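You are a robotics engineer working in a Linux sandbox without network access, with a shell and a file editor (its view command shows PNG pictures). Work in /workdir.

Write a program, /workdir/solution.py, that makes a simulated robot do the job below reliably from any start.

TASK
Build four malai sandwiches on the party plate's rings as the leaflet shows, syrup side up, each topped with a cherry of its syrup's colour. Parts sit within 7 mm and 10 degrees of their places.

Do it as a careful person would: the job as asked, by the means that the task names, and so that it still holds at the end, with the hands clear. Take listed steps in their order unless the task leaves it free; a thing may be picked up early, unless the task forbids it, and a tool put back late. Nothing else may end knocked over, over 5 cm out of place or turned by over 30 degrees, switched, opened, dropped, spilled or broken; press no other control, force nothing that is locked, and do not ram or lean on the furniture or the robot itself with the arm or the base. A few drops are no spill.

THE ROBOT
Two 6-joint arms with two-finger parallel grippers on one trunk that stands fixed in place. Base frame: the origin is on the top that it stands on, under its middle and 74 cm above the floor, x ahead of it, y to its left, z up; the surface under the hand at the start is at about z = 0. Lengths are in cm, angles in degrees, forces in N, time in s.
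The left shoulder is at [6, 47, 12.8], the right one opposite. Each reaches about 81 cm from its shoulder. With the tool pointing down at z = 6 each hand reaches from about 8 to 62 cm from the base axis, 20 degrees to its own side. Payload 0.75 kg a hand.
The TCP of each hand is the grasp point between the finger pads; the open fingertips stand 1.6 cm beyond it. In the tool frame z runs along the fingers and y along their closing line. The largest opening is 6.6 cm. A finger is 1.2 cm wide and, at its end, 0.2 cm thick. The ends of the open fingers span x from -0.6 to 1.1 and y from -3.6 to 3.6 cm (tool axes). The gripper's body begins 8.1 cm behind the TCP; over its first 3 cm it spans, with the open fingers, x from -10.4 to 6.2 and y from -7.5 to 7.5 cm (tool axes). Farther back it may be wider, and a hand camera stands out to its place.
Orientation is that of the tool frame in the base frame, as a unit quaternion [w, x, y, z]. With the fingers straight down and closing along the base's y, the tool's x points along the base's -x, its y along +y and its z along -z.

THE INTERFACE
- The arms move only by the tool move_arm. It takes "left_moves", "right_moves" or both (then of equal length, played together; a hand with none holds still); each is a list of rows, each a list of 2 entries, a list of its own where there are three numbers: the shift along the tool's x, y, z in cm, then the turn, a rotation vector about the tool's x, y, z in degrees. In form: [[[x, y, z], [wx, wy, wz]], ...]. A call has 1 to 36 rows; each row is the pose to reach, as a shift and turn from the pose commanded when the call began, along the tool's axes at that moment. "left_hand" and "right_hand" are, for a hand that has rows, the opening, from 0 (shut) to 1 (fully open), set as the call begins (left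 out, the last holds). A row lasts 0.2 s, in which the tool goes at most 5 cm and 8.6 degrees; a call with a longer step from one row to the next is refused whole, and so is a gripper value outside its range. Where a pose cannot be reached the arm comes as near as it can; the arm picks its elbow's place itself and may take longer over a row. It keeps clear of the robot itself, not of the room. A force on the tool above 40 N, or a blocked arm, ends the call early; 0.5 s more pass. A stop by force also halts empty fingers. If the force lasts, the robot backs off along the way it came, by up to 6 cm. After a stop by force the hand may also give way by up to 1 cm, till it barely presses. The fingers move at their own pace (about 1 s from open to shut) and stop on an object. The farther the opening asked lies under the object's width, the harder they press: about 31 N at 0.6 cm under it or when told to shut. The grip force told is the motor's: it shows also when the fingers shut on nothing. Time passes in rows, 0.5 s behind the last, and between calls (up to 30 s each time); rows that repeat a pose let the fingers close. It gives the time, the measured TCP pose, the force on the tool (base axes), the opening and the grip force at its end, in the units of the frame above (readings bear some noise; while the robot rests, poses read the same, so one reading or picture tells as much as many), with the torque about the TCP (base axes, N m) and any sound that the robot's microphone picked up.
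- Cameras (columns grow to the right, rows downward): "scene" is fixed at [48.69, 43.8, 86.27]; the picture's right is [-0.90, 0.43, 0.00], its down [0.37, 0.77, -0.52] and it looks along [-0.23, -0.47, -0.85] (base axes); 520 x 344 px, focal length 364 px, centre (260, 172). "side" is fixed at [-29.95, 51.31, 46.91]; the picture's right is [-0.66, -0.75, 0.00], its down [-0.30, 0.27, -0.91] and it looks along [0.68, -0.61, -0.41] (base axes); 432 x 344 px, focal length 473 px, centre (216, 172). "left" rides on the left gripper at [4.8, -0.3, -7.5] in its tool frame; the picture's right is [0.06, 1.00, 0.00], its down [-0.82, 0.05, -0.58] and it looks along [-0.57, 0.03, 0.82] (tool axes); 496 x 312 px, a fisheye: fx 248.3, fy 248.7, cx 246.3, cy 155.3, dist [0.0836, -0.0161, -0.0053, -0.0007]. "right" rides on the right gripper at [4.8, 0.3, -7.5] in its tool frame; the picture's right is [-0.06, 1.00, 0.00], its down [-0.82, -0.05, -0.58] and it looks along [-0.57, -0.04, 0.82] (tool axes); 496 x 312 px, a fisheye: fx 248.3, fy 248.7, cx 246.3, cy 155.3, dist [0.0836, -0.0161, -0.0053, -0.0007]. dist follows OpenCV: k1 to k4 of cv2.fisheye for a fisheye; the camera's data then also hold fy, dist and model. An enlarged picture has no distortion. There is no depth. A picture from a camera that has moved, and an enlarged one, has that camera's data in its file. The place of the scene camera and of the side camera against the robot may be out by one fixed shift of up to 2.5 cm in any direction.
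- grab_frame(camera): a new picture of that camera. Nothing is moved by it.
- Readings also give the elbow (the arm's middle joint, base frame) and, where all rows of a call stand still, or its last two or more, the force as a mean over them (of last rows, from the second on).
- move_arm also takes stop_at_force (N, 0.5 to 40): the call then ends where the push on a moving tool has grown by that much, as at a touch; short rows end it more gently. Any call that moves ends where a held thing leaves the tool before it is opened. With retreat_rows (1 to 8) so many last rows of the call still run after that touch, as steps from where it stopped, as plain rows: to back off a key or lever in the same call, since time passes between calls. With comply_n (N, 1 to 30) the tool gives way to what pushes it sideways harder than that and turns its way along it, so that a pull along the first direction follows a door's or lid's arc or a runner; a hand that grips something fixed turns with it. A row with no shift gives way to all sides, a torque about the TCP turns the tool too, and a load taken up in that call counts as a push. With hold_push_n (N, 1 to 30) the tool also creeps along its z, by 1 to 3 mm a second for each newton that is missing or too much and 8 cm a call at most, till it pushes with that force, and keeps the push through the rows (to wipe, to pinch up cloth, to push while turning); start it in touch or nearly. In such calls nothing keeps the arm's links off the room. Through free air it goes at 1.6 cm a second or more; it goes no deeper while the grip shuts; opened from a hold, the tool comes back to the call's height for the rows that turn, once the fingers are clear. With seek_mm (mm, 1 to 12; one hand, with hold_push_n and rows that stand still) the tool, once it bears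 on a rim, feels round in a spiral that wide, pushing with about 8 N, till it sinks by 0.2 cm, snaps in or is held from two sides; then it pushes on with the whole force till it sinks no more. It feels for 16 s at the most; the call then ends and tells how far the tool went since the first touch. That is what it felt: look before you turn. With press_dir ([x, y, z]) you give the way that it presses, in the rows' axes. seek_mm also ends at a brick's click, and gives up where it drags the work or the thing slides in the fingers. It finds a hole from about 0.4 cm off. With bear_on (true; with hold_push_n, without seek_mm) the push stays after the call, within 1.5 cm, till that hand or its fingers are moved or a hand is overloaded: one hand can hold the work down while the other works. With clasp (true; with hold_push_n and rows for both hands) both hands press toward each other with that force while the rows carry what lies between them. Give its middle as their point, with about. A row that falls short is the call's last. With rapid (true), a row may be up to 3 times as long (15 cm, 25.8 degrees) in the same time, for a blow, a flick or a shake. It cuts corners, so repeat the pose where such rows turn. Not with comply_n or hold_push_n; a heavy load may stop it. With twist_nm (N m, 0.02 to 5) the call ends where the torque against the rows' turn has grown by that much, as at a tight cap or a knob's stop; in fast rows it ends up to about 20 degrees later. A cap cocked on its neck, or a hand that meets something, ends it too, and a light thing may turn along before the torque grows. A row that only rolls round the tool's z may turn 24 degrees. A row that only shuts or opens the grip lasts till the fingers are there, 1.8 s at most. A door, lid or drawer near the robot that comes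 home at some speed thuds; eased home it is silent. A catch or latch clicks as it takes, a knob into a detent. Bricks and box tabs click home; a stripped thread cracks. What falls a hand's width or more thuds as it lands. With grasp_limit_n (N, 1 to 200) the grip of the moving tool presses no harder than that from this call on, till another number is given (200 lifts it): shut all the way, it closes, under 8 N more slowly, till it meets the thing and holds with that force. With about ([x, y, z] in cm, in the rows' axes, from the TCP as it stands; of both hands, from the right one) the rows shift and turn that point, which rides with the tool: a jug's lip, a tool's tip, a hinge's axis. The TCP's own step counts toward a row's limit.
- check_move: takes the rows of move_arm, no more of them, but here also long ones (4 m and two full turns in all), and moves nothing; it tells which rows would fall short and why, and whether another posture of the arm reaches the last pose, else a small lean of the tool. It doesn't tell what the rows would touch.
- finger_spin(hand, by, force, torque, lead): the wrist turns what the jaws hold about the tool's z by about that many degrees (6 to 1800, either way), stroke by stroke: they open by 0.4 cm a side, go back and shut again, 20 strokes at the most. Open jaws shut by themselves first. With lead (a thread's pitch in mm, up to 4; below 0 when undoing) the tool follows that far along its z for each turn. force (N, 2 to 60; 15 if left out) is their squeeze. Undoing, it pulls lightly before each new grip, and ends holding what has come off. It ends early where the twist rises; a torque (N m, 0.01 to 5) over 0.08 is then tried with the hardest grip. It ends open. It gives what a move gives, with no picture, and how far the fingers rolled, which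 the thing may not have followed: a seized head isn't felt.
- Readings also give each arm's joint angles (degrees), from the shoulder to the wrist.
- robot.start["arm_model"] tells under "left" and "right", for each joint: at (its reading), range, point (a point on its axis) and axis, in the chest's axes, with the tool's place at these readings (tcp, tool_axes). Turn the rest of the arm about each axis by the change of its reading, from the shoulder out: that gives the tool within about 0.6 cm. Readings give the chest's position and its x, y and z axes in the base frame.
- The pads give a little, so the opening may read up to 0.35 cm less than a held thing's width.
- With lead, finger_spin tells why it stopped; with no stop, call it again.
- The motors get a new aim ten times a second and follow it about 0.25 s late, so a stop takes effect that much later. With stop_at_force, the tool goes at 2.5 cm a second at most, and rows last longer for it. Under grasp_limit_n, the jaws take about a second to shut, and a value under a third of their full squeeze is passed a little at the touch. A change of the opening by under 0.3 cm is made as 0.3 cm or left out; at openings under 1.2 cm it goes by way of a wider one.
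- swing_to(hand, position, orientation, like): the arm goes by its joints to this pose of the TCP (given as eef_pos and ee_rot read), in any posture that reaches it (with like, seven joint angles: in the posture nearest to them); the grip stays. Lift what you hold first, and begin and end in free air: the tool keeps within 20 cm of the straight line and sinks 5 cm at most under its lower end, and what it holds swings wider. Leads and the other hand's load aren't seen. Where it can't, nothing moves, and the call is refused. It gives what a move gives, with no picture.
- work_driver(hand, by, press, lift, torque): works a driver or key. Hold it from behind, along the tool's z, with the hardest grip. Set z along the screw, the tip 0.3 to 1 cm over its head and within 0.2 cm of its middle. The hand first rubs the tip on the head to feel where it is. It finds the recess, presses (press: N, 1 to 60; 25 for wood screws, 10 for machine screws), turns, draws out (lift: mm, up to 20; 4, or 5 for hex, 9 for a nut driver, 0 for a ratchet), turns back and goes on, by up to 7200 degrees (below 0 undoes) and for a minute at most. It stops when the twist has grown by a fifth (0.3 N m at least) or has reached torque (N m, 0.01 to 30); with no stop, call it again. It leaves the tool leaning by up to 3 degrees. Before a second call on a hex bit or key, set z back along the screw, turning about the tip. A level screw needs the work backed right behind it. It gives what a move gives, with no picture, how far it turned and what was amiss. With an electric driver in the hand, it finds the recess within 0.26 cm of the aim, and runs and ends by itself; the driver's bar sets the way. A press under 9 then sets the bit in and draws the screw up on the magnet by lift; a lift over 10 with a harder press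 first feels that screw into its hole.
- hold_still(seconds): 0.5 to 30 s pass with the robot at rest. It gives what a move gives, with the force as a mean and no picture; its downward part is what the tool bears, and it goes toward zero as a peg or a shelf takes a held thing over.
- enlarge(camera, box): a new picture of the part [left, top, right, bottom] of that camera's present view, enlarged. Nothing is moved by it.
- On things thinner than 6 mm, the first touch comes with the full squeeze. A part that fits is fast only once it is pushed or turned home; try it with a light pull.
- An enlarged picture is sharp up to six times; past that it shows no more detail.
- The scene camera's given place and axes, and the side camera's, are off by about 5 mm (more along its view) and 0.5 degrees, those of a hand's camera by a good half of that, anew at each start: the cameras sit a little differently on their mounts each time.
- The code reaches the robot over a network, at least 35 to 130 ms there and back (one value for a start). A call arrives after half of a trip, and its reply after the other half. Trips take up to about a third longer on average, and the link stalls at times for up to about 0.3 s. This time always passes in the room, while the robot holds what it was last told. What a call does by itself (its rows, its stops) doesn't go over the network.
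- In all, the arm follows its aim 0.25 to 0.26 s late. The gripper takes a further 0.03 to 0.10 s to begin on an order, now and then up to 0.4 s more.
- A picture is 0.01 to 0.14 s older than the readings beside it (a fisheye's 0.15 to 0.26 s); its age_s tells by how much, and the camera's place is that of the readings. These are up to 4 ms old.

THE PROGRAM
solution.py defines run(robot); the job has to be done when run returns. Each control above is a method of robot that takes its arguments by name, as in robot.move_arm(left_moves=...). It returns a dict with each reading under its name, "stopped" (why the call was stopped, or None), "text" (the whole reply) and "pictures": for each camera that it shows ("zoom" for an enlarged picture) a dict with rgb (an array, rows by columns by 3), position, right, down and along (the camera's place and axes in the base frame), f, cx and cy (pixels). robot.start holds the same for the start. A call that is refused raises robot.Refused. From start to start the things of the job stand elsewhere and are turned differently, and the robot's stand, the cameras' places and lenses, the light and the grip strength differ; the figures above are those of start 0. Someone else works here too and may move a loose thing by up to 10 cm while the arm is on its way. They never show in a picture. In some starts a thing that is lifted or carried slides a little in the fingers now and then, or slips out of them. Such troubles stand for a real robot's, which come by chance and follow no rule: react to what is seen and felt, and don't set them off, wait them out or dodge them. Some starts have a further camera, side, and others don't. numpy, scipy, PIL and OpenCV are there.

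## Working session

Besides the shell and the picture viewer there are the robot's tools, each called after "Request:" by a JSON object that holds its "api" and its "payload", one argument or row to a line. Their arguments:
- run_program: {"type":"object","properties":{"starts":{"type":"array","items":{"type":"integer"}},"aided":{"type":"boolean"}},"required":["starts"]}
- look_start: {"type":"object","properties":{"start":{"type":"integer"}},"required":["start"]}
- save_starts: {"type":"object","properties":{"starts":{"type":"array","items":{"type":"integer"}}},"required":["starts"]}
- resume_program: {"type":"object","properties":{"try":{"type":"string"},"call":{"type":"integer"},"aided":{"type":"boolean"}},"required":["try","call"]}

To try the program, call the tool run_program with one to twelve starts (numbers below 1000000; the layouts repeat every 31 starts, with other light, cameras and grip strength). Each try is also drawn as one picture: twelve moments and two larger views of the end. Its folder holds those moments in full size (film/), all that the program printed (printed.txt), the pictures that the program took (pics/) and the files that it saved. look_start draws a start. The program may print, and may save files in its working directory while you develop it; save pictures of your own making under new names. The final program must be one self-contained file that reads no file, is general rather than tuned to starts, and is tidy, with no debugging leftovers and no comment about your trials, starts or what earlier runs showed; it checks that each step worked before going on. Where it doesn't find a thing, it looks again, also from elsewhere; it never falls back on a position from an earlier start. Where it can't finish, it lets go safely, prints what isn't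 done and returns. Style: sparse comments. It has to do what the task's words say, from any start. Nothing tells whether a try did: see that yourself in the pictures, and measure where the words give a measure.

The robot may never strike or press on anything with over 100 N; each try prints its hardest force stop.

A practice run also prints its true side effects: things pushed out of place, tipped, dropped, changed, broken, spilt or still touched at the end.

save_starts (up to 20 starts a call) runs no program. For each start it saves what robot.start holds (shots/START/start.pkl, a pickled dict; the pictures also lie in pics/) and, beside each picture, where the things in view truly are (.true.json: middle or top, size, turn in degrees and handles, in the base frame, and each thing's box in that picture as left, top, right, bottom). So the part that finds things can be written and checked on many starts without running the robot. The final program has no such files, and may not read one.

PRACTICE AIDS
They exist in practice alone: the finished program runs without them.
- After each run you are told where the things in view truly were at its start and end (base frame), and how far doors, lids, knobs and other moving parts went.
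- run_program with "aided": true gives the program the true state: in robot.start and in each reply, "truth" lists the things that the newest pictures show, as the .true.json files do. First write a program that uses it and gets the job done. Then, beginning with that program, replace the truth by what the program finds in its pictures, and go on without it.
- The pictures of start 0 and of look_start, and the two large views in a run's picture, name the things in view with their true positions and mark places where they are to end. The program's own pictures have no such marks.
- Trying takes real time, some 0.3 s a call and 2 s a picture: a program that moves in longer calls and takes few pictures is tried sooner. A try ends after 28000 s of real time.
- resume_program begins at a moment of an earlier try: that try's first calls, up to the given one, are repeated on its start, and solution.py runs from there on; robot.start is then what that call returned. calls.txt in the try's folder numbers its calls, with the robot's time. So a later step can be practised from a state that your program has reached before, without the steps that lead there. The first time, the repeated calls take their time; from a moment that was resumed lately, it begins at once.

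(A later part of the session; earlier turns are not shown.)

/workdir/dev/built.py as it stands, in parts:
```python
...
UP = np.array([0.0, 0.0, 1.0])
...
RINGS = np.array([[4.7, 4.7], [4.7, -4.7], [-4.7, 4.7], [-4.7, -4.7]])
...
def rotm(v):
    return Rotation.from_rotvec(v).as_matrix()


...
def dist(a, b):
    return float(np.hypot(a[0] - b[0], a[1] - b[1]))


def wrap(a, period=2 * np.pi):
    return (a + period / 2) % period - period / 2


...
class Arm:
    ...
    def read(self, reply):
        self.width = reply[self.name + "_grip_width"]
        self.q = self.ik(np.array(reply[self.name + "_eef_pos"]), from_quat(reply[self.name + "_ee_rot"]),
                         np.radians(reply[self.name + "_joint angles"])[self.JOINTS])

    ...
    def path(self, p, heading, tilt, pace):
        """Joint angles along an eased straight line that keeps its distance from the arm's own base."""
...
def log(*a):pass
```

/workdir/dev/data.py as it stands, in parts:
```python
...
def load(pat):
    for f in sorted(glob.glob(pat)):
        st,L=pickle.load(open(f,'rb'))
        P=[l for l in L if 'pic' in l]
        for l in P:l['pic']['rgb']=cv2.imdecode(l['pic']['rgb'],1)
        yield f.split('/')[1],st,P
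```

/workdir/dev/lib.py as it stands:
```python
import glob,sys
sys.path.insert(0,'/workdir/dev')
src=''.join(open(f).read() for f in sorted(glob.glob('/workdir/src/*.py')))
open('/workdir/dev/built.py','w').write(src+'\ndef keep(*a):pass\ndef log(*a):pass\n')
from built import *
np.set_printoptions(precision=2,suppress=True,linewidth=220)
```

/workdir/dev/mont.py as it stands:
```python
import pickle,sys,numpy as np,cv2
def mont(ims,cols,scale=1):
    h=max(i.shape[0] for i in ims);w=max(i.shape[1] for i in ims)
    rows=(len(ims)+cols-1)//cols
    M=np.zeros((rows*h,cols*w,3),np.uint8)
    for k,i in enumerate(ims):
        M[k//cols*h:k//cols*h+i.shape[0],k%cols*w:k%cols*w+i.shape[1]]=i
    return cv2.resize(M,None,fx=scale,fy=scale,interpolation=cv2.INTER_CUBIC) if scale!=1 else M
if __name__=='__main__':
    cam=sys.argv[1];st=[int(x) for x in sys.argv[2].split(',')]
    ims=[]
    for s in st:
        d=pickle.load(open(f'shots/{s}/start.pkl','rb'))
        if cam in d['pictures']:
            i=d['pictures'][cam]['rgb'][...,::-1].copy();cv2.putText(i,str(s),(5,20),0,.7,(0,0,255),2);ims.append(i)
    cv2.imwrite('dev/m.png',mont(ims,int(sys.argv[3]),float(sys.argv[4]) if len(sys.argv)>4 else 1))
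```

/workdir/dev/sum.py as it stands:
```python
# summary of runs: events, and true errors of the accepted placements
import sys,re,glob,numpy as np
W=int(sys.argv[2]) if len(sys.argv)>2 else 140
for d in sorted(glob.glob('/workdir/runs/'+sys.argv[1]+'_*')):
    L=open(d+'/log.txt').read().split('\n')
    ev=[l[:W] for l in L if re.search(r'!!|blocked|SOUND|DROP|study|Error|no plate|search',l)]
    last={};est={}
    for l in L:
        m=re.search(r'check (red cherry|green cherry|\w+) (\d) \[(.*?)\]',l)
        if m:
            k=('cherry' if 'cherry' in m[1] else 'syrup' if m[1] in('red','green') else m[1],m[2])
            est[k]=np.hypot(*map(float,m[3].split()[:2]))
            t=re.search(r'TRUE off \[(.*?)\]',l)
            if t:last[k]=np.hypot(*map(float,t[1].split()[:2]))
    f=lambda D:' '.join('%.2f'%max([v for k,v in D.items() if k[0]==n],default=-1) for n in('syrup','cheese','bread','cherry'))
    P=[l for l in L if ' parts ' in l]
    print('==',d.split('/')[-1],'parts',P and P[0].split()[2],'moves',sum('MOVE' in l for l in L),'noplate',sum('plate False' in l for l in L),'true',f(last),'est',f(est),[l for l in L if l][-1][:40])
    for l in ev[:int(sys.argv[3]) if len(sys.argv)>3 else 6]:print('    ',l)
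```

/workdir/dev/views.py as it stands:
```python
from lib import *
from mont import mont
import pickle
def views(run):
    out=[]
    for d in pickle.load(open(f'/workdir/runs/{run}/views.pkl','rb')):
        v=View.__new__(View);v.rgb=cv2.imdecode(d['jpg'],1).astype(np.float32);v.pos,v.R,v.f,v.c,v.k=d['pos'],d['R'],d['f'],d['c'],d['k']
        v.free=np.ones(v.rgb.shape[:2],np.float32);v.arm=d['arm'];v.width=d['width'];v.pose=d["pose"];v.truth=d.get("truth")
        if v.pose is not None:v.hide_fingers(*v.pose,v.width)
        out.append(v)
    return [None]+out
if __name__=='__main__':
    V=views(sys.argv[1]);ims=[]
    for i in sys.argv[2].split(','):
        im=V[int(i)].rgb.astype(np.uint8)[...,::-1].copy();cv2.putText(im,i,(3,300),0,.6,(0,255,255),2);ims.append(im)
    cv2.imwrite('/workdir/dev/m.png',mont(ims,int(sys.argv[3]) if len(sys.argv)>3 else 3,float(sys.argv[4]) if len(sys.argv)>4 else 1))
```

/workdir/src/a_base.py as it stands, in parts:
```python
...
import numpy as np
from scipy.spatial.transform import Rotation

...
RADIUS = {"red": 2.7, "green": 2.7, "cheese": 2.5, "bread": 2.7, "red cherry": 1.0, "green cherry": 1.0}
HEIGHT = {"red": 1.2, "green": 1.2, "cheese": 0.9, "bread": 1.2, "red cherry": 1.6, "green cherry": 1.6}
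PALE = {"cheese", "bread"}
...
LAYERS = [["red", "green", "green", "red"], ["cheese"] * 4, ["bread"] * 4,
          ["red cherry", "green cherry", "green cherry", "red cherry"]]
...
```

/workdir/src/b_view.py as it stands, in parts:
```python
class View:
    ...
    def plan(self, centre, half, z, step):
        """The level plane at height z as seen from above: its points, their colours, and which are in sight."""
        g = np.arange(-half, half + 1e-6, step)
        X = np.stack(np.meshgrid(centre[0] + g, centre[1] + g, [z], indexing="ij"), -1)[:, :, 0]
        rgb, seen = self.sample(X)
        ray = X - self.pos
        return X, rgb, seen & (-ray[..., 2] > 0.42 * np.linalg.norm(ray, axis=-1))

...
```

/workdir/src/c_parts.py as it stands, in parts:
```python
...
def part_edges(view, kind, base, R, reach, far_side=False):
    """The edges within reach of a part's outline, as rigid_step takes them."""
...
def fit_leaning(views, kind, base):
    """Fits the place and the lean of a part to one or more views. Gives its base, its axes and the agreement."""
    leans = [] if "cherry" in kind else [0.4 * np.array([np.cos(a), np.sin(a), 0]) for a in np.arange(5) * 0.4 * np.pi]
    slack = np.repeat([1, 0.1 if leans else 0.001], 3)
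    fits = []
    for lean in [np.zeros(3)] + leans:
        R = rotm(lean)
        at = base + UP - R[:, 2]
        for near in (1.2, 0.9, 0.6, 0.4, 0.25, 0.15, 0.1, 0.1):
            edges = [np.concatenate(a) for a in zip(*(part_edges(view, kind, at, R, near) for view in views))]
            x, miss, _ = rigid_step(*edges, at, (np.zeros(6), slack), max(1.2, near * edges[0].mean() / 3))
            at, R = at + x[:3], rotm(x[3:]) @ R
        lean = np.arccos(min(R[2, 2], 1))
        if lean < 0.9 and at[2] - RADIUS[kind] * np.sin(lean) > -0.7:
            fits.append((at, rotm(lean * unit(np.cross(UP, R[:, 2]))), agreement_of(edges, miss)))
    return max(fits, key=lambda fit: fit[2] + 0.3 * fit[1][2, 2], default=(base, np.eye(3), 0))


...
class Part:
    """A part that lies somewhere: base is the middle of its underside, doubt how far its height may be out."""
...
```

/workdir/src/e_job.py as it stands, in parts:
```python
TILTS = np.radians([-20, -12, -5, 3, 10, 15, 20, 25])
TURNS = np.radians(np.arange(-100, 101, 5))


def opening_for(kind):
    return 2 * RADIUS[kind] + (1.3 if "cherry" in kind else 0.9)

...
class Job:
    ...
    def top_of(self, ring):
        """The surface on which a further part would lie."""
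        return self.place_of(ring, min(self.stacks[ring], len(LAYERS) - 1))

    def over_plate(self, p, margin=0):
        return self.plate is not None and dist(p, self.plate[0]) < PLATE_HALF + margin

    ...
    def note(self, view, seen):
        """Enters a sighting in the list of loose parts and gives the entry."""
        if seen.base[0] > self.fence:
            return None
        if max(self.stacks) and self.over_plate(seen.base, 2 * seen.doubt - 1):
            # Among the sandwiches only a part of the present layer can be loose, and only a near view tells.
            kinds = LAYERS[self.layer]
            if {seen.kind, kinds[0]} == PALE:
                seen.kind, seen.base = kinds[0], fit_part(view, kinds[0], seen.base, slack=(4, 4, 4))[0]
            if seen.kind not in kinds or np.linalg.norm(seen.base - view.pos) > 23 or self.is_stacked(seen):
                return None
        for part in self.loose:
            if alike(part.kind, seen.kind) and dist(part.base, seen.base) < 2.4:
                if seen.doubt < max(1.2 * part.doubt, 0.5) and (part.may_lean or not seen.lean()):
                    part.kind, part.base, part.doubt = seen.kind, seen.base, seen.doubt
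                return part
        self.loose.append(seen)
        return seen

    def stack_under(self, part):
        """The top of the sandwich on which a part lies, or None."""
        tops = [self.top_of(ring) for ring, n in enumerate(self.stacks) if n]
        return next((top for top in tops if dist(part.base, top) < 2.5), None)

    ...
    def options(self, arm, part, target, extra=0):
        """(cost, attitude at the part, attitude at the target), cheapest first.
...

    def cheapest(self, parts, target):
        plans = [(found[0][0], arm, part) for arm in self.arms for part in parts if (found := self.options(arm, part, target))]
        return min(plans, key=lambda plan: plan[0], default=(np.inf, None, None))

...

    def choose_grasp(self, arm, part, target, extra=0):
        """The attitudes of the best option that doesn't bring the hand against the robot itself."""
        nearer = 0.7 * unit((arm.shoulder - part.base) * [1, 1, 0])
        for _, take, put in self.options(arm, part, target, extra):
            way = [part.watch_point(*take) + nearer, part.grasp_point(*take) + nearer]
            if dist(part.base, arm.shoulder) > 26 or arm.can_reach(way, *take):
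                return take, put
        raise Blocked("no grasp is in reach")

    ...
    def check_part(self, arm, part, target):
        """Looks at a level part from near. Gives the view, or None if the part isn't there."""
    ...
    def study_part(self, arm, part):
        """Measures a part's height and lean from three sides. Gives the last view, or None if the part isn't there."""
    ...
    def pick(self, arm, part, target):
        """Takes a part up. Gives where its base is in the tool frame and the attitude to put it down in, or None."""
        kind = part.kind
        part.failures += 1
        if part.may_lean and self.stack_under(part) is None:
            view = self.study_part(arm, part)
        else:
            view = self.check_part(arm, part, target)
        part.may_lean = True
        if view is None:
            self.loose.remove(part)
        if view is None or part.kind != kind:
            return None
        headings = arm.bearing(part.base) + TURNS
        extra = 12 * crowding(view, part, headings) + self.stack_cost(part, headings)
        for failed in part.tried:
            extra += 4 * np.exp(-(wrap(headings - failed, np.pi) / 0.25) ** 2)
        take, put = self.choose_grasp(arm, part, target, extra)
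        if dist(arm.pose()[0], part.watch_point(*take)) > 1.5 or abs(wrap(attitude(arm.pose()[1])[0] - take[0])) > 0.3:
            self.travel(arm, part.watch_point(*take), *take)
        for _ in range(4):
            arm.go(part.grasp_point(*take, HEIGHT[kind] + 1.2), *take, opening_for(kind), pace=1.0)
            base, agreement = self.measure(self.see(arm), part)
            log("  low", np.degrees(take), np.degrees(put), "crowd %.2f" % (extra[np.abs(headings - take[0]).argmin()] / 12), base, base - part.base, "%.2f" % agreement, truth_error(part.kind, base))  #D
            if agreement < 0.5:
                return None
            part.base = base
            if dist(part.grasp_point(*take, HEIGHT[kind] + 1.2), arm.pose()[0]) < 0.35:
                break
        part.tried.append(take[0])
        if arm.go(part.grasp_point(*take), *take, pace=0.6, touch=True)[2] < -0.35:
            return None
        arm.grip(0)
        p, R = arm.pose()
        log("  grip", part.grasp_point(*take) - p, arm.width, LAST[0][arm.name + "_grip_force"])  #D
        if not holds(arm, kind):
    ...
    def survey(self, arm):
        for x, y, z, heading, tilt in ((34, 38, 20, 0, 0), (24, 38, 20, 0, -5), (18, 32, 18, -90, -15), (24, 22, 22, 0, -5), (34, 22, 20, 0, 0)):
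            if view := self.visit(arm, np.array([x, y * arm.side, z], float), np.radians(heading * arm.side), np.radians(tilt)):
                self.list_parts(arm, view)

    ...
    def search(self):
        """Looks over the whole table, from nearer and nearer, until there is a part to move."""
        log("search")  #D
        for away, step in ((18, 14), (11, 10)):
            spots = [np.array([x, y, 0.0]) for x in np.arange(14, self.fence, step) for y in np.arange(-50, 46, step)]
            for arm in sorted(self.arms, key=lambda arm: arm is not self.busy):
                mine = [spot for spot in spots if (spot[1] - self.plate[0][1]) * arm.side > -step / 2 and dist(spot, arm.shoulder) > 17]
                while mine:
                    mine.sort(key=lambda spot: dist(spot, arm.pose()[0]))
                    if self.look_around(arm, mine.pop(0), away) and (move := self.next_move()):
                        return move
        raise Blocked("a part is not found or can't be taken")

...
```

```bash
cd /workdir && python dev/sum.py 016 150 0; for s in 2 3 4 5; do echo "== $s"; grep -E 'DROP' runs/016_start$s/log.txt | sed -E 's/at \[[^]]*\] //' | cut -c1-110; done; echo; sed -n '/DROP cheese/,$p' runs/016_start3/log.txt | grep -v -E 'FORCE|  go |around|check' | cut -c1-150 | head -50
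```

```text
== 016_start2 parts 16 moves 30 noplate 0 true 0.30 0.29 0.45 0.30 est 0.32 0.28 0.34 0.40 [185] END [4, 4, 4, 4]
== 016_start3 parts 15 moves 26 noplate 0 true 0.32 0.14 0.18 -1.00 est 0.21 0.23 1.73 -1.00 [343] END [3, 3, 3, 2]
== 016_start4 parts 15 moves 26 noplate 0 true 0.26 0.27 0.20 0.06 est 0.27 0.19 0.25 0.21 [183] END [4, 4, 4, 4]
== 016_start5 parts 16 moves 26 noplate 0 true 0.21 0.20 0.21 0.12 est 0.23 0.28 0.20 0.12 [176] END [4, 4, 4, 4]
== 2
[21] DROP green rel plate [-2.39 10.41] [0, 0, 0, 0] ([32.5, 9.7, 1.9], 20)
[28] DROP green rel plate [-2.77  8.59] [0, 0, 0, 0] ([32.0, 8.4, 1.7], 13)
[47] DROP red rel plate [ 2.27 11.06] [0, 1, 1, 1] ([37.4, 10.9, 2.3], 0)
[62] DROP cheese rel plate [  0.22 -22.59] [1, 1, 1, 1] ([35.4, -22.7, 1.7], 20)
[81] DROP cheese rel plate [ 3.18 -8.91] [2, 1, 2, 2] ([38.3, -9.1, 2.1], 2)
[98] DROP bread rel plate [  1.88 -18.52] [2, 2, 2, 2] ([37.2, -18.6, 1.8], 0)
[106] DROP bread rel plate [5.28 2.01] [2, 2, 2, 2] ([40.7, 2.0, 3.1], 0)
[123] DROP bread rel plate [ 7.53 23.86] [3, 2, 2, 3] ([43.2, 23.3, 1.0], 0)
[142] DROP red cherry rel plate [  1.72 -19.03] [3, 3, 3, 3] ([36.7, -21.4, 1.2], 180)
[163] DROP green cherry rel plate [ 1.14 15.05] [4, 4, 3, 4] ([36.8, 12.5, 0.8], 180)
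== 3
[33] DROP green rel plate [ 4.85 -0.25] [0, 0, 1, 0] ([37.6, -10.5, 1.1], 0)
[56] DROP cheese rel plate [ -7.4  -22.61] [1, 1, 1, 1] ([26.0, -32.6, 0.9], 0)
[66] DROP cheese rel plate [-0.6  -7.77] [1, 1, 1, 1] ([33.0, -17.4, 1.1], 4)
[201] DROP bread rel plate [-0.27 -6.23] [3, 2, 3, 3] ([33.6, -16.1, 3.1], 0)
== 4
[29] DROP green rel plate [ 3.35 13.97] [0, 0, 1, 0] ([37.1, 5.8, 1.5], 20)
[44] DROP red rel plate [-1.79 13.91] [0, 1, 1, 0] ([31.7, 5.7, 2.1], 6)
[67] DROP cheese rel plate [ 3.98 -6.44] [1, 1, 2, 1] ([37.5, -14.9, 2.1], 0)
[122] DROP bread rel plate [ 7.25 24.77] [2, 3, 2, 3] ([40.7, 16.6, 1.0], 0)
[149] DROP red cherry rel plate [  1.14 -13.42] [4, 3, 3, 3] ([34.9, -21.3, 0.8], 0)
[154] DROP green cherry rel plate [-0.84 10.75] [4, 3, 3, 3] ([33.6, 0.2, 1.5], 98)
[165] DROP green cherry rel plate [ -2.23 -17.32] [4, 3, 4, 3] ([29.4, -3.0, 4.7], 98)
== 5
[25] DROP red rel plate [-2.05 11.51] [0, 1, 0, 0] ([32.8, 4.8, 2.3], 0)
[64] DROP cheese rel plate [ -7.33 -16.29] [2, 1, 1, 1] ([27.7, -22.7, 1.4], 22)
[75] DROP cheese rel plate [-4.02 -6.32] [2, 1, 2, 1] ([31.1, -12.7, 2.1], 0)
[84] DROP cheese rel plate [ 1.54 -6.66] [2, 1, 2, 2] ([36.3, -13.5, 1.0], 2)
[104] DROP bread rel plate [  3.04 -18.61] [2, 2, 2, 2] ([38.0, -22.8, 1.5], 22)
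[115] DROP bread rel plate [  3.88 -11.79] [2, 2, 2, 3] ([39.3, -18.5, 1.9], 31)
[146] DROP red cherry rel plate [-4.16 17.07] [3, 4, 4, 3] ([30.6, 24.2, 1.2], 0)

[56] DROP cheese at [ 25.65 -32.59   5.39] rel plate [ -7.4  -22.61] [1, 1, 1, 1] ([26.0, -32.6, 0.9], 0)
[56] blocked  File "solution.py", line 1269, in put     raise Blocked('test drop') <run_path>.Blocked: test drop 
[61] MOVE right cheese [ 25.61 -32.75   0.35] to 0 True
[64]   study 3 cheese [ 25.68 -32.78   0.29] n [0.   0.02 1.  ] [np.float64(0.98), np.float64(0.52)] Tabs [-0.32 -0.17 -0.16]
[65]   low [35.88 10.  ] [52.08 10.  ] crowd 0.00 [ 25.57 -32.89   0.36] [-0.11 -0.11  0.08] 1.00 Tabs [-0.43 -0.29 -0.09]
[65]   grip [0.08 0.08 0.02] 4.9 3.9
[66] DROP cheese at [ 32.44 -18.03   5.4 ] rel plate [-0.6  -7.77] [1, 1, 1, 1] ([33.0, -17.4, 1.1], 4)
[66] blocked  File "solution.py", line 1269, in put     raise Blocked('test drop') <run_path>.Blocked: test drop 
[71] MOVE right cheese [ 32.66 -17.67   0.41] to 3 True
[74]   study 3 cheese [ 32.69 -17.77   0.57] n [0.01 0.12 0.99] [np.float64(1.0), np.float64(0.65)] Tabs [-0.3  -0.32 -0.08]
[75]   low [12.62 10.  ] [55.46 10.  ] crowd 1.27 [ 32.61 -17.83   0.67] [-0.08 -0.05  0.1 ] 0.98 Tabs [-0.39 -0.43  0.02]
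[75]   grip [ 0.01 -0.1  -0.05] 4.93 3.1
[76]   carry slid [ 0.01 -0.03  0.16] 0.75 plate True Trel [ 0.15 -0.06 -0.1 ]
[76]   down [55.46] [-0.01 -0.   -0.17] 4.93
[77] MOVE right cheese [ 34.52 -36.62   0.3 ] to 2 True
[79]   low [19.48 10.  ] [61.1 10. ] crowd 0.00 [ 34.28 -36.98   0.38] [-0.06  0.01  0.03] 1.00 Tabs [-0.52 -0.48 -0.07]
[79]   grip [0.08 0.01 0.15] 4.96 2.7
[80]   carry slid [-0.07 -0.02  0.16] 0.70 plate True Trel [ 0.16  0.1  -0.17]
[80]   down [61.1] [ 0.03  0.04 -0.13] 4.93
[81] MOVE right cheese [ 34.12 -45.63   0.42] to 0 True
[83]   low [ 2.97 10.  ] [51.5 10. ] crowd 0.00 [ 34.1  -45.6    0.36] [-0.03 -0.04  0.07] 1.00 Tabs [-0.5  -0.5  -0.09]
[83]   grip [-0.   -0.11  0.08] 4.9 4.4
[84]   carry slid [ 0.03 -0.02  0.02] 0.72 plate True Trel [ 0.14  0.02 -0.1 ]
[84]   down [51.5] [ 0.01  0.07 -0.17] 4.9
[85] search
[86] MOVE right cheese [ 48.43 -20.15   3.24] to 1 True
[88]   study 2 bread [ 47.34 -21.65   4.96] n [ 0.7  -0.01  0.71] [np.float64(0.45), np.float64(0.59)] T?
[94] search
[115] MOVE right cheese [  6.22 -28.1    0.4 ] to 1 True
[118]   study 3 cheese [  6.42 -28.62   0.17] n [-0.03 -0.    1.  ] [np.float64(1.0), np.float64(0.7)] Tabs [-0.19 -0.22  0.12]
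[119]   low [ 73.7 -12. ] [ 45.5 -12. ] crowd 0.05 [  6.38 -28.67   0.18] [-0.03 -0.05  0.01] 1.00 Tabs [-0.22 -0.27  0.13]
[119]   grip [0.1  0.15 0.02] 4.86 3.1
[120]   carry slid [ 0.01 -0.02  0.09] 0.75 plate True Trel [-0.05 -0.13  0.03]
[121]   carry slid [0.   0.01 0.  ] 0.75 plate True Trel [-0.1  -0.1   0.04]
[121]   down [45.5] [-0.08 -0.09 -0.01] 4.86
[126] MOVE left bread [42.87 18.81  0.3 ] to 0 True
[128]   low [-37.46  20.  ] [-58.54  20.  ] crowd 0.00 [42.87 18.73  0.33] [-0.01  0.01 -0.02] 0.92 Tabs [-0.43  0.13 -0.07]
[128]   grip [-0.12 -0.23  0.17] 4.93 1.9
[129]   carry slid [ 0.05 -0.02 -0.07] 0.59 plate True Trel [-0.05  0.1   0.  ]
[130]   carry slid [-0.02  0.    0.06] 0.62 plate True Trel [-0.03  0.04  0.02]
[130]   down [-58.54] [ 0.13  0.04 -0.02] 4.93
[131] MOVE right bread [ 42.79 -37.21   0.41] to 2 True
[133]   low [-0.64 15.  ] [61.6 15. ] crowd 0.00 [ 42.96 -37.56   0.3 ] [-0.03 -0.01  0.02] 0.92 Tabs [-0.24 -0.86 -0.1 ]
[133]   grip [ 0.09 -0.14  0.09] 5.0 1.9
[134]   carry slid [ 0.12  0.04 -0.17] 0.62 plate True Trel [ 0.03  0.   -0.  ]
[135]   carry slid [ 0.   -0.03  0.04] 0.64 plate True Trel [0.03 0.05 0.03]
[135]   down [61.6] [-0.03  0.01 -0.1 ] 5.0
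[136] MOVE right bread [ 42.52 -45.99   0.45] to 3 True
[138]   low [ 1.29 15.  ] [54.66 15.  ] crowd 0.00 [ 42.68 -46.22   0.3 ] [-0.03 -0.03  0.01] 0.88 Tabs [-0.42 -0.92 -0.1 ]
[138]   grip [0.1  0.01 0.14] 4.83 2.9
```

```bash
cd /workdir && cat > dev/track.py <<'EOF'
# when did placed parts move (truth relative to the plate)
from views import *
AB={'red syrup round':'red','green syrup round':'green','malai cheese disc':'cheese','small white bread round':'bread','red candied cherry':'red cherry','green candied cherry':'green cherry'}
for run in sys.argv[1:]:
    last={}
    for i,d in enumerate(pickle.load(open(f'runs/{run}/views.pkl','rb')),1):
        T=d['truth'] or []
        P=[t for t in T if t['name']=='party plate']
        if not P:continue
        c=np.array(P[0]['centre']);R=rotm(UP*wrap(np.radians(P[0]['yaw']),np.pi/2))
        for t in T:
            if AB.get(t['name']) in('red','green') and t['centre'][2]<1.2:
                x=((np.array(t['centre'])-c)@R)[:2];r=np.argmin(np.linalg.norm(RINGS-x,axis=1));e=x-RINGS[r]
                if np.linalg.norm(x)>12:continue
                if r in last and dist(e,last[r][0])>.3:print(run,'ring',r,'moved between',last[r][1],i,last[r][0],e)
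                last[r]=e,i
EOF
python dev/track.py 016_start2 016_start3 016_start4 016_start5; sed -n '/^\[138\]   grip/,/^\[175\]/p' runs/016_start3/log.txt | grep -v -E 'FORCE' | cut -c1-170 | head -34
```

```text
016_start3 ring 1 moved between 39 41 [-0.18  4.69] [ 0.03 -0.01]
016_start3 ring 3 moved between 150 151 [-0.2   0.25] [ 3.24 -1.62]
016_start4 ring 2 moved between 126 127 [-0.13 -0.13] [1.32 0.68]
016_start4 ring 2 moved between 160 161 [1.32 0.68] [1.02 0.56]
[138]   grip [0.1  0.01 0.14] 4.83 2.9
[139]   carry slid [ 0.09 -0.   -0.01] 0.69 plate True Trel [-0.03  0.02 -0.05]
[139]   down [54.66] [ 0.04 -0.01  0.02] 4.83
[140]   check bread 3 [-0.    0.03 -0.  ] 0.90 bread Trel [-0.02  0.09  0.06] TRUE off [-0.08  0.06  2.5 ] plate [ 33.5 -10.1] 86.0
[140] search
[141]   around [ 28. -22.   0.] []
[142]   around [ 28. -36.   0.] []
[143]   around [ 28. -50.   0.] []
[144]   around [ 42. -50.   0.] []
[145]   around [ 42. -36.   0.] []
[146]   around [ 42. -22.   0.] []
[147]   around [42. -8.  0.] []
[148]   around [28. -8.  0.] [('bread', 28.3, -15.1, 3.5, 0)]
[148] MOVE right bread [ 28.33 -15.11   3.53] to 1 True
[150]   low [49.67 10.  ] [44.08 10.  ] crowd 0.03 [ 28.06 -15.84   3.73] [-0.16 -0.16  0.01] 0.50 Tabs [-0.34 -1.44  1.23]
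[150]   grip [-0.01  0.14  0.31] 0.0 17.8
[151]   around [ 28.06 -15.84   3.73] []
[152]   around [ 28.06 -15.84   3.73] []
[152] search
[153]   around [ 28. -22.   0.] []
[154]   around [ 28. -36.   0.] []
[155]   around [ 28. -50.   0.] []
[156]   around [ 42. -50.   0.] []
[157]   around [ 42. -36.   0.] []
[158]   around [ 42. -22.   0.] []
[159]   around [42. -8.  0.] []
[160]   around [28. -8.  0.] []
[161]   around [14. -8.  0.] []
[162]   around [ 14. -22.   0.] []
[163]   around [28. 34.  0.] [('bread', 42.9, 27.3, 0.3, 0)]
[164]   around [28. 20.  0.] []
[165]   around [14. 20.  0.] [('bread', 42.9, 27.3, 0.3, 0)]
[166]   around [14.  6.  0.] []
[167]   around [28.  6.  0.] [('bread', 42.9, 27.3, 0.3, 0)]
```

```bash
cd /workdir && sed -n '/^\[122\] DROP/,/^\[131\]/p' runs/016_start4/log.txt | cut -c1-170 | head -24; sed -n '/^\[154\] DROP/,/^\[168\]/p' runs/016_start4/log.txt | cut -c1-170 | head -20; python - <<'EOF'
import sys;sys.path.insert(0,'dev')
from views import *
A=views('016_start3');B=views('016_start4');C=views('016_start2');ims=[]
for V,i in((A,148),(B,123),(B,126),(B,127),(B,160),(B,166)):
    im=V[i].rgb.astype(np.uint8)[...,::-1].copy();cv2.putText(im,str(i),(3,300),0,.6,(0,255,255),2);ims.append(im)
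cv2.imwrite('dev/m.png',mont(ims,3,1))
EOF
```

```text
[122] DROP bread at [41.01 16.59  5.91] rel plate [ 7.25 24.77] [2, 3, 2, 3] ([40.7, 16.6, 1.0], 0)
[122] blocked  File "solution.py", line 1269, in put     raise Blocked('test drop') <run_path>.Blocked: test drop 
[123]   around [40.56 15.71  0.  ] [('bread', 40.8, 16.6, 0.3, 0), ('bread', 42.1, 28.3, 0.2, 0)]
[124]   around [29.39 -3.17  2.55] [('bread', 29.3, -2.4, 2.3, 0)]
[124] MOVE left bread [29.26 -2.44  2.34] to 2 True
[126]   low [-69.78  10.  ] [-64.76  10.  ] crowd 0.12 [29.21 -2.01  2.56] [-0.    0.24  0.02] 0.53 T?
[126]   grip [-0.03 -0.03  0.33] 0.0 5.0
[127]   around [29.21 -2.01  2.56] []
[128]   around [29.21 -2.01  2.56] []
[128] MOVE left bread [40.76 16.61  0.28] to 2 True
[131]   study 3 bread [40.89 16.51  0.07] n [-0.06  0.04  1.  ] [np.float64(0.58), np.float64(0.9)] Tabs [ 0.15 -0.06 -0.33]
[154] DROP green cherry at [33.02  2.51  7.13] rel plate [-0.84 10.75] [4, 3, 3, 3] ([33.6, 0.2, 1.5], 98)
[154] blocked  File "solution.py", line 1269, in put     raise Blocked('test drop') <run_path>.Blocked: test drop 
[155]   around [33.05  2.48  0.  ] [('green cherry', 33.9, -0.1, 0.4, 0)]
[156]   around [29.53 -2.99  3.75] [('green cherry', 33.9, -0.1, 0.4, 0), ('green cherry', 29.9, -28.0, 0.4, 0)]
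[156] MOVE left green cherry [33.94 -0.09  0.4 ] to 2 True
[159]   study 3 green cherry [33.93  0.14  0.6 ] n [-0.  0.  1.] [np.float64(0.71)] Tabs [ 0.13 -0.06 -0.1 ]
[160]   low [15.79 10.  ] [-64.77  10.  ] crowd 0.53 [33.85  0.11  0.59] [-0.08 -0.03 -0.  ] 0.62 Tabs [ 0.05 -0.09 -0.11]
[160]   grip [-0.   -0.03  0.12] 1.86 3.8
[161]   carry slid [-0.04  0.01 -0.08] 0.48 plate True Trel [ 0.02 -0.04 -0.05]
[161]   down [-64.77] [ 0.    0.1  -0.17] 1.84
[162]   check green cherry 2 [ 0.03 -0.15 -0.  ] 0.73 green cherry Trel [ 0.07 -0.14 -0.18] TRUE off [-0.04 -0.02  3.9 ] plate [33.8 -8. ] -94.0
[162] MOVE right green cherry [ 29.85 -27.95   0.4 ] to 1 True
[164]   low [43.66 10.  ] [46.43 10.  ] crowd 0.00 [ 30.12 -27.86   0.39] [ 0.   -0.15 -0.01] 1.00 T?
[164]   grip [-0.08  0.04 -0.04] 1.86 4.2
[165] DROP green cherry at [ 31.74 -25.31   7.3 ] rel plate [ -2.23 -17.32] [4, 3, 4, 3] ([29.4, -3.0, 4.7], 98)
[165] blocked  File "solution.py", line 1269, in put     raise Blocked('test drop') <run_path>.Blocked: test drop 
[165]    FORCE right 18.0 0.0 0.0
[166]   around [ 32.4  -23.98   0.  ] [('red cherry', 34.8, -21.5, 0.4, 0), ('green cherry', 31.9, -26.1, 0.4, 0)]
[167]   around [ 38.34 -13.01   3.7 ] []
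[167] MOVE right green cherry [ 31.87 -26.14   0.4 ] to 1 True
```

View /workdir/dev/m.png

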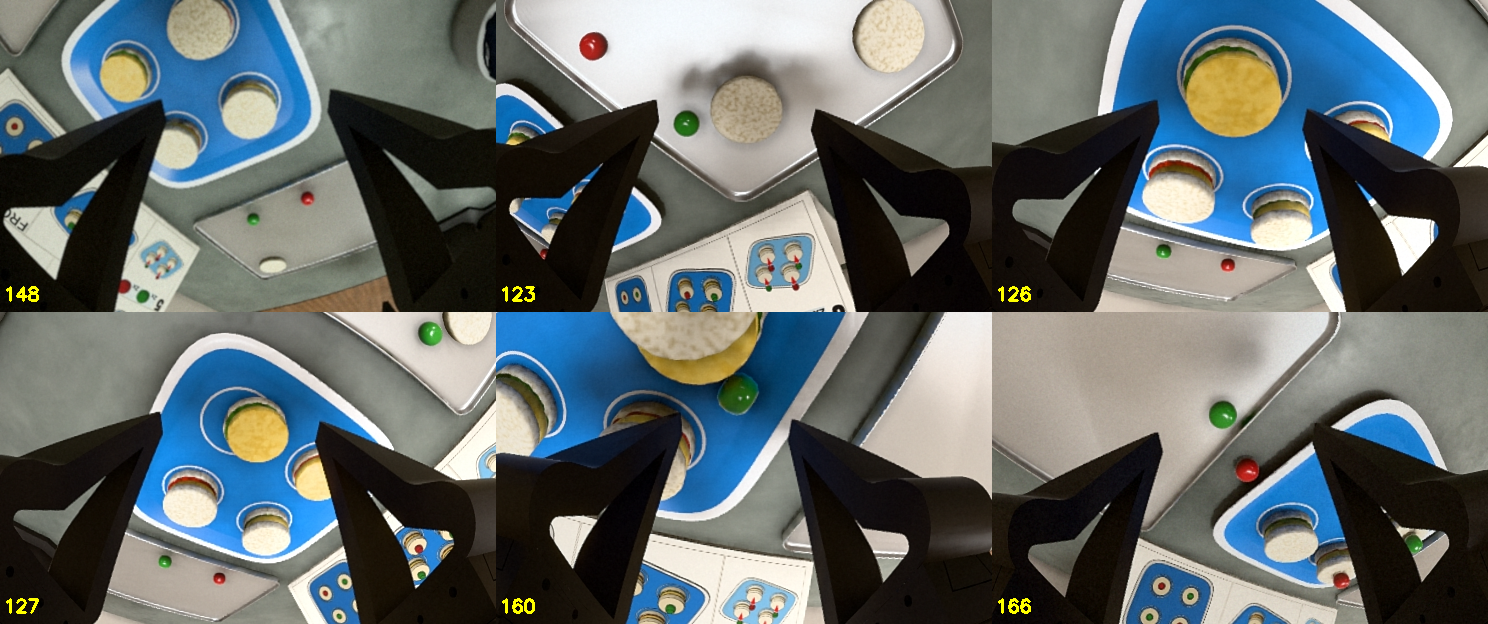

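```bash
cd /workdir && python - <<'EOF'
import sys,glob,json;sys.path.insert(0,'dev')
from views import *
P=[]
for d in sorted(glob.glob('shots/*')):
    T={}
    for f in glob.glob(d+'/**/*.true.json',recursive=True):
        J=json.load(open(f));J=J if isinstance(J,list) else J.get('things',J.get('truth'))
        for t in J:
            if 'cheese' in t['name']:T[tuple(t['centre'])]=1
    P+=[(int(d.split('/')[1]),*c) for c in T if c[2]<.7 or c[0]<22]
print(sorted(P,key=lambda p:p[1]))
A=views('016_start3');B=views('016_start4');ims=[]
for V,i in((A,4),(A,5),(A,6),(B,4),(B,5),(B,6)):
    im=V[i].rgb.astype(np.uint8)[...,::-1].copy();cv2.putText(im,str(i),(3,300),0,.6,(0,255,255),2);ims.append(im)
cv2.imwrite('dev/m.png',mont(ims,3,1))
EOF
```

```text
[(10, 3.8, -29.2, 0.5), (23, 6.3, -28.2, 0.5), (3, 6.6, -28.4, 0.5), (21, 7.2, -24.7, 0.5), (12, 7.5, -31.4, 0.5), (17, 7.8, -24.7, 0.5), (29, 8.0, -30.8, 0.5), (4, 8.4, -28.0, 0.5), (11, 9.0, -29.2, 0.5), (26, 9.4, -29.7, 0.5), (8, 11.2, -23.3, 0.5), (19, 11.9, -28.8, 0.5), (27, 12.3, -30.3, 0.5), (1, 13.6, -29.3, 0.5), (14, 13.8, -31.8, 0.5), (0, 14.2, -30.5, 0.5), (5, 14.3, -30.9, 0.5), (9, 14.7, -30.6, 0.5), (18, 14.8, -31.0, 0.5), (13, 15.3, -31.3, 0.5), (20, 15.6, -27.2, 0.5), (24, 15.9, -31.7, 0.5), (6, 15.9, -32.3, 0.5), (16, 16.6, -37.6, 0.5), (11, 16.7, -27.6, 0.5), (2, 17.2, -23.8, 0.5), (28, 17.4, -31.5, 0.5), (30, 17.4, -36.4, 0.5), (7, 17.5, -26.8, 0.5), (21, 20.8, -35.3, 0.9)]
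```

View /workdir/dev/m.png

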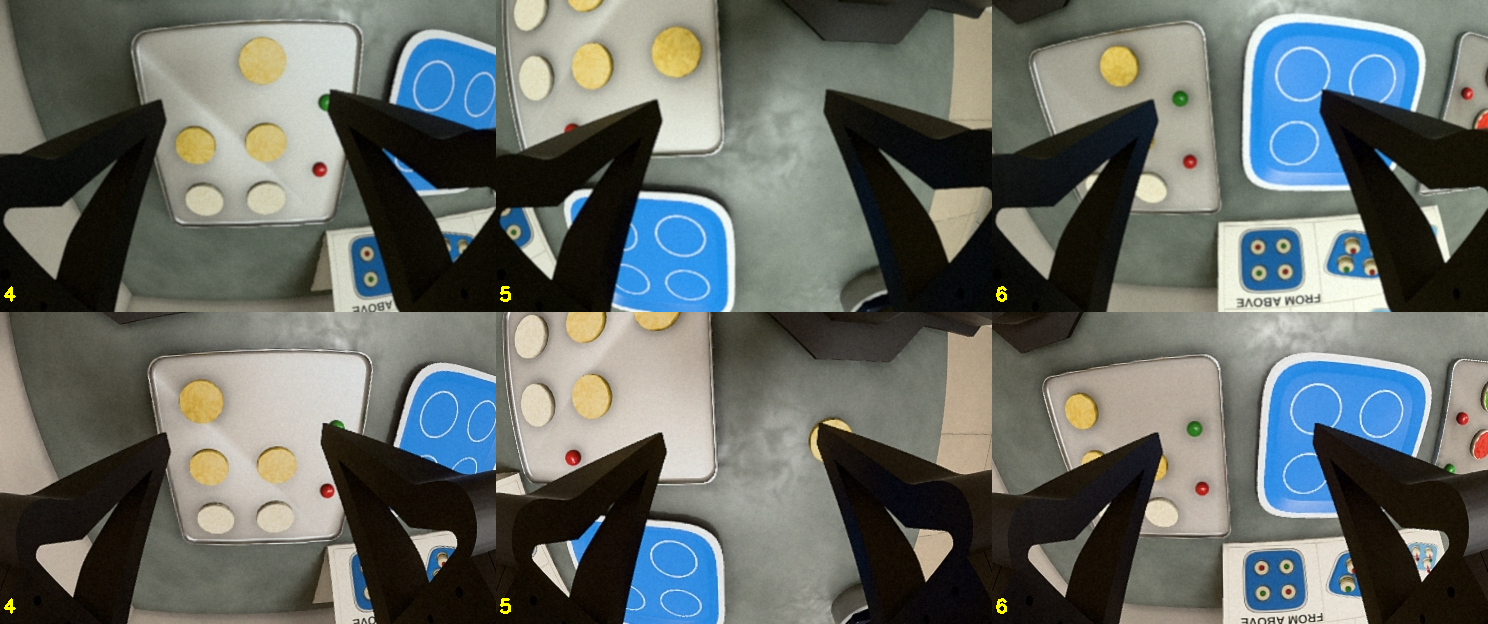

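```bash
cd /workdir && python - <<'EOF'
def sub(f,a,b,n=1):
    s=open(f).read(); assert s.count(a)>=1,(f,a); open(f,'w').write(s.replace(a,b) if n==0 else s.replace(a,b,n))
sub('src/a_base.py','from scipy.spatial','from scipy.optimize import linear_sum_assignment\nfrom scipy.spatial')
f='src/c_parts.py'
sub(f,'''    fits = []
    for lean in''','''    far_side, fits = kind in PALE and len(views) > 1, []
    for lean in''')
sub(f,'part_edges(view, kind, at, R, near) for view in views','part_edges(view, kind, at, R, near, far_side) for view in views')
f='src/e_job.py'
s=open(f).read()
a=s.index('    def cheapest(');b=s.index('    def choose_grasp(')
s=s[:a]+'''    def cheapest(self, part, target):
        plans = [(found[0][0], arm) for arm in self.arms if (found := self.options(arm, part, target))]
        return min(plans, key=lambda plan: plan[0], default=(np.inf, None))

    def obstacle(self, target):
        return next((part for part in self.loose if dist(part.base, target) < RADIUS[part.kind] + 3.4), None)

    def route(self, part, ring):
        """(cost, arm, first ring to go to). A part too far for one arm halts on another ring and is taken anew."""
        if part.kind != LAYERS[self.layer][ring]:
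            return np.inf, None, ring
        routes = [(*self.cheapest(part, self.top_of(ring)), ring)]
        for other in range(4) if routes[0][0] > 6 + 3 * part.failures else []:
            halt = self.top_of(other)
            if other != ring and self.stacks[other] < len(LAYERS) and not self.obstacle(halt):
                cost, arm = self.cheapest(part, halt)
                cost += self.cheapest(Part(part.kind, halt), self.top_of(ring))[0] + 3
                routes.append((cost + 5 * (self.stacks[other] - self.layer), arm, other))
        return min(routes, key=lambda route: route[0])

    def next_move(self):
        """(arm, part, ring, whether it stays there): strays on the plate come first, then the hardest. Or None."""
        rings = [ring for ring in range(4) if self.stacks[ring] == self.layer]
        parts = [part for part in self.loose if part.kind in LAYERS[self.layer] and part.failures < 5]
        routes = [[self.route(part, ring) for ring in rings] for part in parts]
        costs = np.array([[min(route[0], 1000) for route in row] for row in routes]).reshape(len(parts), len(rings))
        for i, part in enumerate(parts):
            if self.over_plate(part.base):
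                costs[i] += [dist(part.base, self.top_of(ring)) / 4 - 100 for ring in rings]
        moves = []
        for i, j in zip(*linear_sum_assignment(costs)):
            cost, arm, stop = routes[i][j]
            if np.isfinite(cost) and self.obstacle(self.top_of(stop)) in (None, parts[i]):
                moves.append((abs(costs[i, j]), (arm, parts[i], stop, stop == rings[j])))
        return max(moves, key=lambda move: move[0])[1] if moves else None

'''+s[b:]
open(f,'w').write(s)
sub(f,'''        if seen.base[0] > self.fence:
            return None''','''        if seen.base[0] > self.fence or (seen.base[2] > 1.9 + seen.doubt and not self.over_plate(seen.base)):
            return None''')
sub(f,'''        if part.may_lean and self.stack_under(part) is None:
            view = self.study_part(arm, part)
        else:
            view = self.check_part(arm, part, target)
''','''        view = self.study_part(arm, part) if part.may_lean else self.check_part(arm, part, target)
''')
sub(f,'''            if agreement < 0.5:
                return None
            part.base = base
''','''            if agreement < (0.5 if self.stack_under(part) is None else 0.6):
                return None
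            part.base = base
''')
sub(f,'''        for x, y, z, heading, tilt in ((34, 38, 20, 0, 0), (24, 38, 20, 0, -5), (18, 32, 18, -90, -15), (24, 22, 22, 0, -5), (34, 22, 20, 0, 0)):
''','''        for x, y, z, heading, tilt in SURVEY:
''')
sub(f,'''TURNS = np.radians(np.arange(-100, 101, 5))
''','''TURNS = np.radians(np.arange(-100, 101, 5))
# Where the left hand looks over its half of the table (x, y, z, heading, tilt); the right hand mirrors it.
SURVEY = [(34, 38, 20, 0, 0), (24, 38, 20, 0, -5), (18, 32, 18, -90, -15), (11, 26, 18, -85, -15),
          (24, 22, 22, 0, -5), (34, 22, 20, 0, 0)]
''')
sub(f,'''            spots = [np.array([x, y, 0.0]) for x in np.arange(14, self.fence, step) for y in np.arange(-50, 46, step)]
            for arm in sorted(self.arms, key=lambda arm: arm is not self.busy):
                mine = [spot for spot in spots if (spot[1] - self.plate[0][1]) * arm.side > -step / 2 and dist(spot, arm.shoulder) > 17]
''','''            spots = [np.array([x, y, 0.0]) for x in np.arange(8, self.fence - 3, step) for y in np.arange(-50, 46, step)]
            for arm in sorted(self.arms, key=lambda arm: arm is not self.busy):
                mine = [spot for spot in spots if (spot[1] - self.plate[0][1]) * arm.side > -step / 2
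                        and dist(spot, arm.shoulder) > 17 and dist(spot, (0, 0)) > 15]
''')
sub(f,'for away, step in ((18, 14), (11, 10)):','for away, step in ((18, 15), (11, 10)):')
EOF
dev/build.sh dev/drop.txt; cat > dev/l2.py <<'EOF'
# study on stacks: ghosts against real, using the 3 calibration-free views of a review
from views import *
V=views('016_start4')
for ids,k,b in (([129,130,131],'bread',[40.8,16.6,.3]),):
    for kk in('cheese','bread'):print(kk,*[np.round(x,2) for x in (lambda r:(r[0],r[1][:,2],r[2]))(fit_leaning([V[i] for i in ids],kk,np.array(b)))])
import re,glob
for run in('016_start2','016_start3','016_start4','016_start5'):
    V=views(run)
    for l in open(f'runs/{run}/log.txt'):
        m=re.match(r'\[(\d+)\]   study 3 (cheese|bread) \[(.*?)\] n \[(.*?)\]',l)
        if not m:continue
        i=int(m[1]);b=np.array(m[3].split(),float)
        T=min((t for t in V[i].truth if t['name'][0] in'ms'),key=lambda t:np.linalg.norm(np.array(t['centre'])-b-UP*.5))
        out=[]
        for kk in('cheese','bread'):
            at,R,ag=fit_leaning(V[i-2:i+1],kk,b+[.3,-.3,.2]);out.append('%s z%.2f lean %.0f ag %.2f'%(kk,at[2]+R[2,2]*HEIGHT[kk]/2,np.degrees(np.arccos(R[2,2])),ag))
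        print(run[4:],i,T['name'][6:12],T['centre'][2],T['tilt'],'|',*out)
EOF
python dev/l2.py
```

```text
1280 solution.py
cheese [40.85 16.37  0.79] [ 0.02 -0.2   0.98] 0.87
bread [40.88 16.52  0.12] [-0.01  0.02  1.  ] 0.97
start2 67 cheese 1.7 20 | cheese z1.61 lean 21 ag 1.00 bread z0.98 lean 19 ag 0.61
start2 88 cheese 2.1 2 | cheese z2.02 lean 9 ag 0.97 bread z1.51 lean 2 ag 0.79
start2 103 white  1.8 0 | cheese z2.20 lean 15 ag 0.87 bread z1.83 lean 3 ag 0.93
start2 128 white  1.0 0 | cheese z1.12 lean 11 ag 0.87 bread z0.58 lean 5 ag 0.89
start3 64 cheese 0.9 0 | cheese z0.76 lean 2 ag 1.00 bread z0.28 lean 3 ag 0.69
start3 74 cheese 1.1 4 | cheese z0.99 lean 6 ag 0.99 bread z0.62 lean 1 ag 0.69
start3 118 cheese 0.5 0 | cheese z0.62 lean 1 ag 1.00 bread z0.34 lean 5 ag 0.74
start3 198 white  3.1 0 | cheese z3.74 lean 31 ag 0.70 bread z3.06 lean 6 ag 0.90
start3 251 white  3.1 0 | cheese z3.37 lean 16 ag 0.47 bread z3.07 lean 3 ag 0.87
start3 264 cheese 2.1 0 | cheese z1.91 lean 3 ag 0.89 bread z1.60 lean 11 ag 0.83
start3 268 cheese 2.1 0 | cheese z1.94 lean 3 ag 0.97 bread z1.63 lean 9 ag 0.85
start3 272 cheese 2.1 0 | cheese z1.94 lean 3 ag 0.91 bread z1.65 lean 8 ag 0.85
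start3 276 cheese 2.1 0 | cheese z1.93 lean 3 ag 0.92 bread z1.63 lean 9 ag 0.86
start3 280 cheese 2.1 0 | cheese z1.94 lean 3 ag 0.91 bread z1.63 lean 10 ag 0.84
start4 104 cheese 0.5 0 | cheese z0.42 lean 14 ag 1.00 bread z0.73 lean 0 ag 0.00
start4 131 white  1.0 0 | cheese z1.22 lean 12 ag 0.90 bread z0.71 lean 1 ag 0.98
start5 58 cheese 0.9 0 | cheese z0.66 lean 4 ag 0.97 bread z0.23 lean 3 ag 0.63
start5 73 cheese 1.4 22 | cheese z1.16 lean 25 ag 0.96 bread z0.88 lean 22 ag 0.82
start5 89 cheese 1.0 2 | cheese z0.81 lean 2 ag 0.96 bread z0.47 lean 4 ag 0.78
start5 94 cheese 1.0 2 | cheese z0.79 lean 1 ag 0.94 bread z0.47 lean 3 ag 0.76
start5 113 white  1.5 22 | cheese z1.59 lean 33 ag 0.87 bread z1.30 lean 27 ag 0.99
start5 120 white  1.9 31 | cheese z1.88 lean 44 ag 0.88 bread z1.71 lean 36 ag 0.94
```

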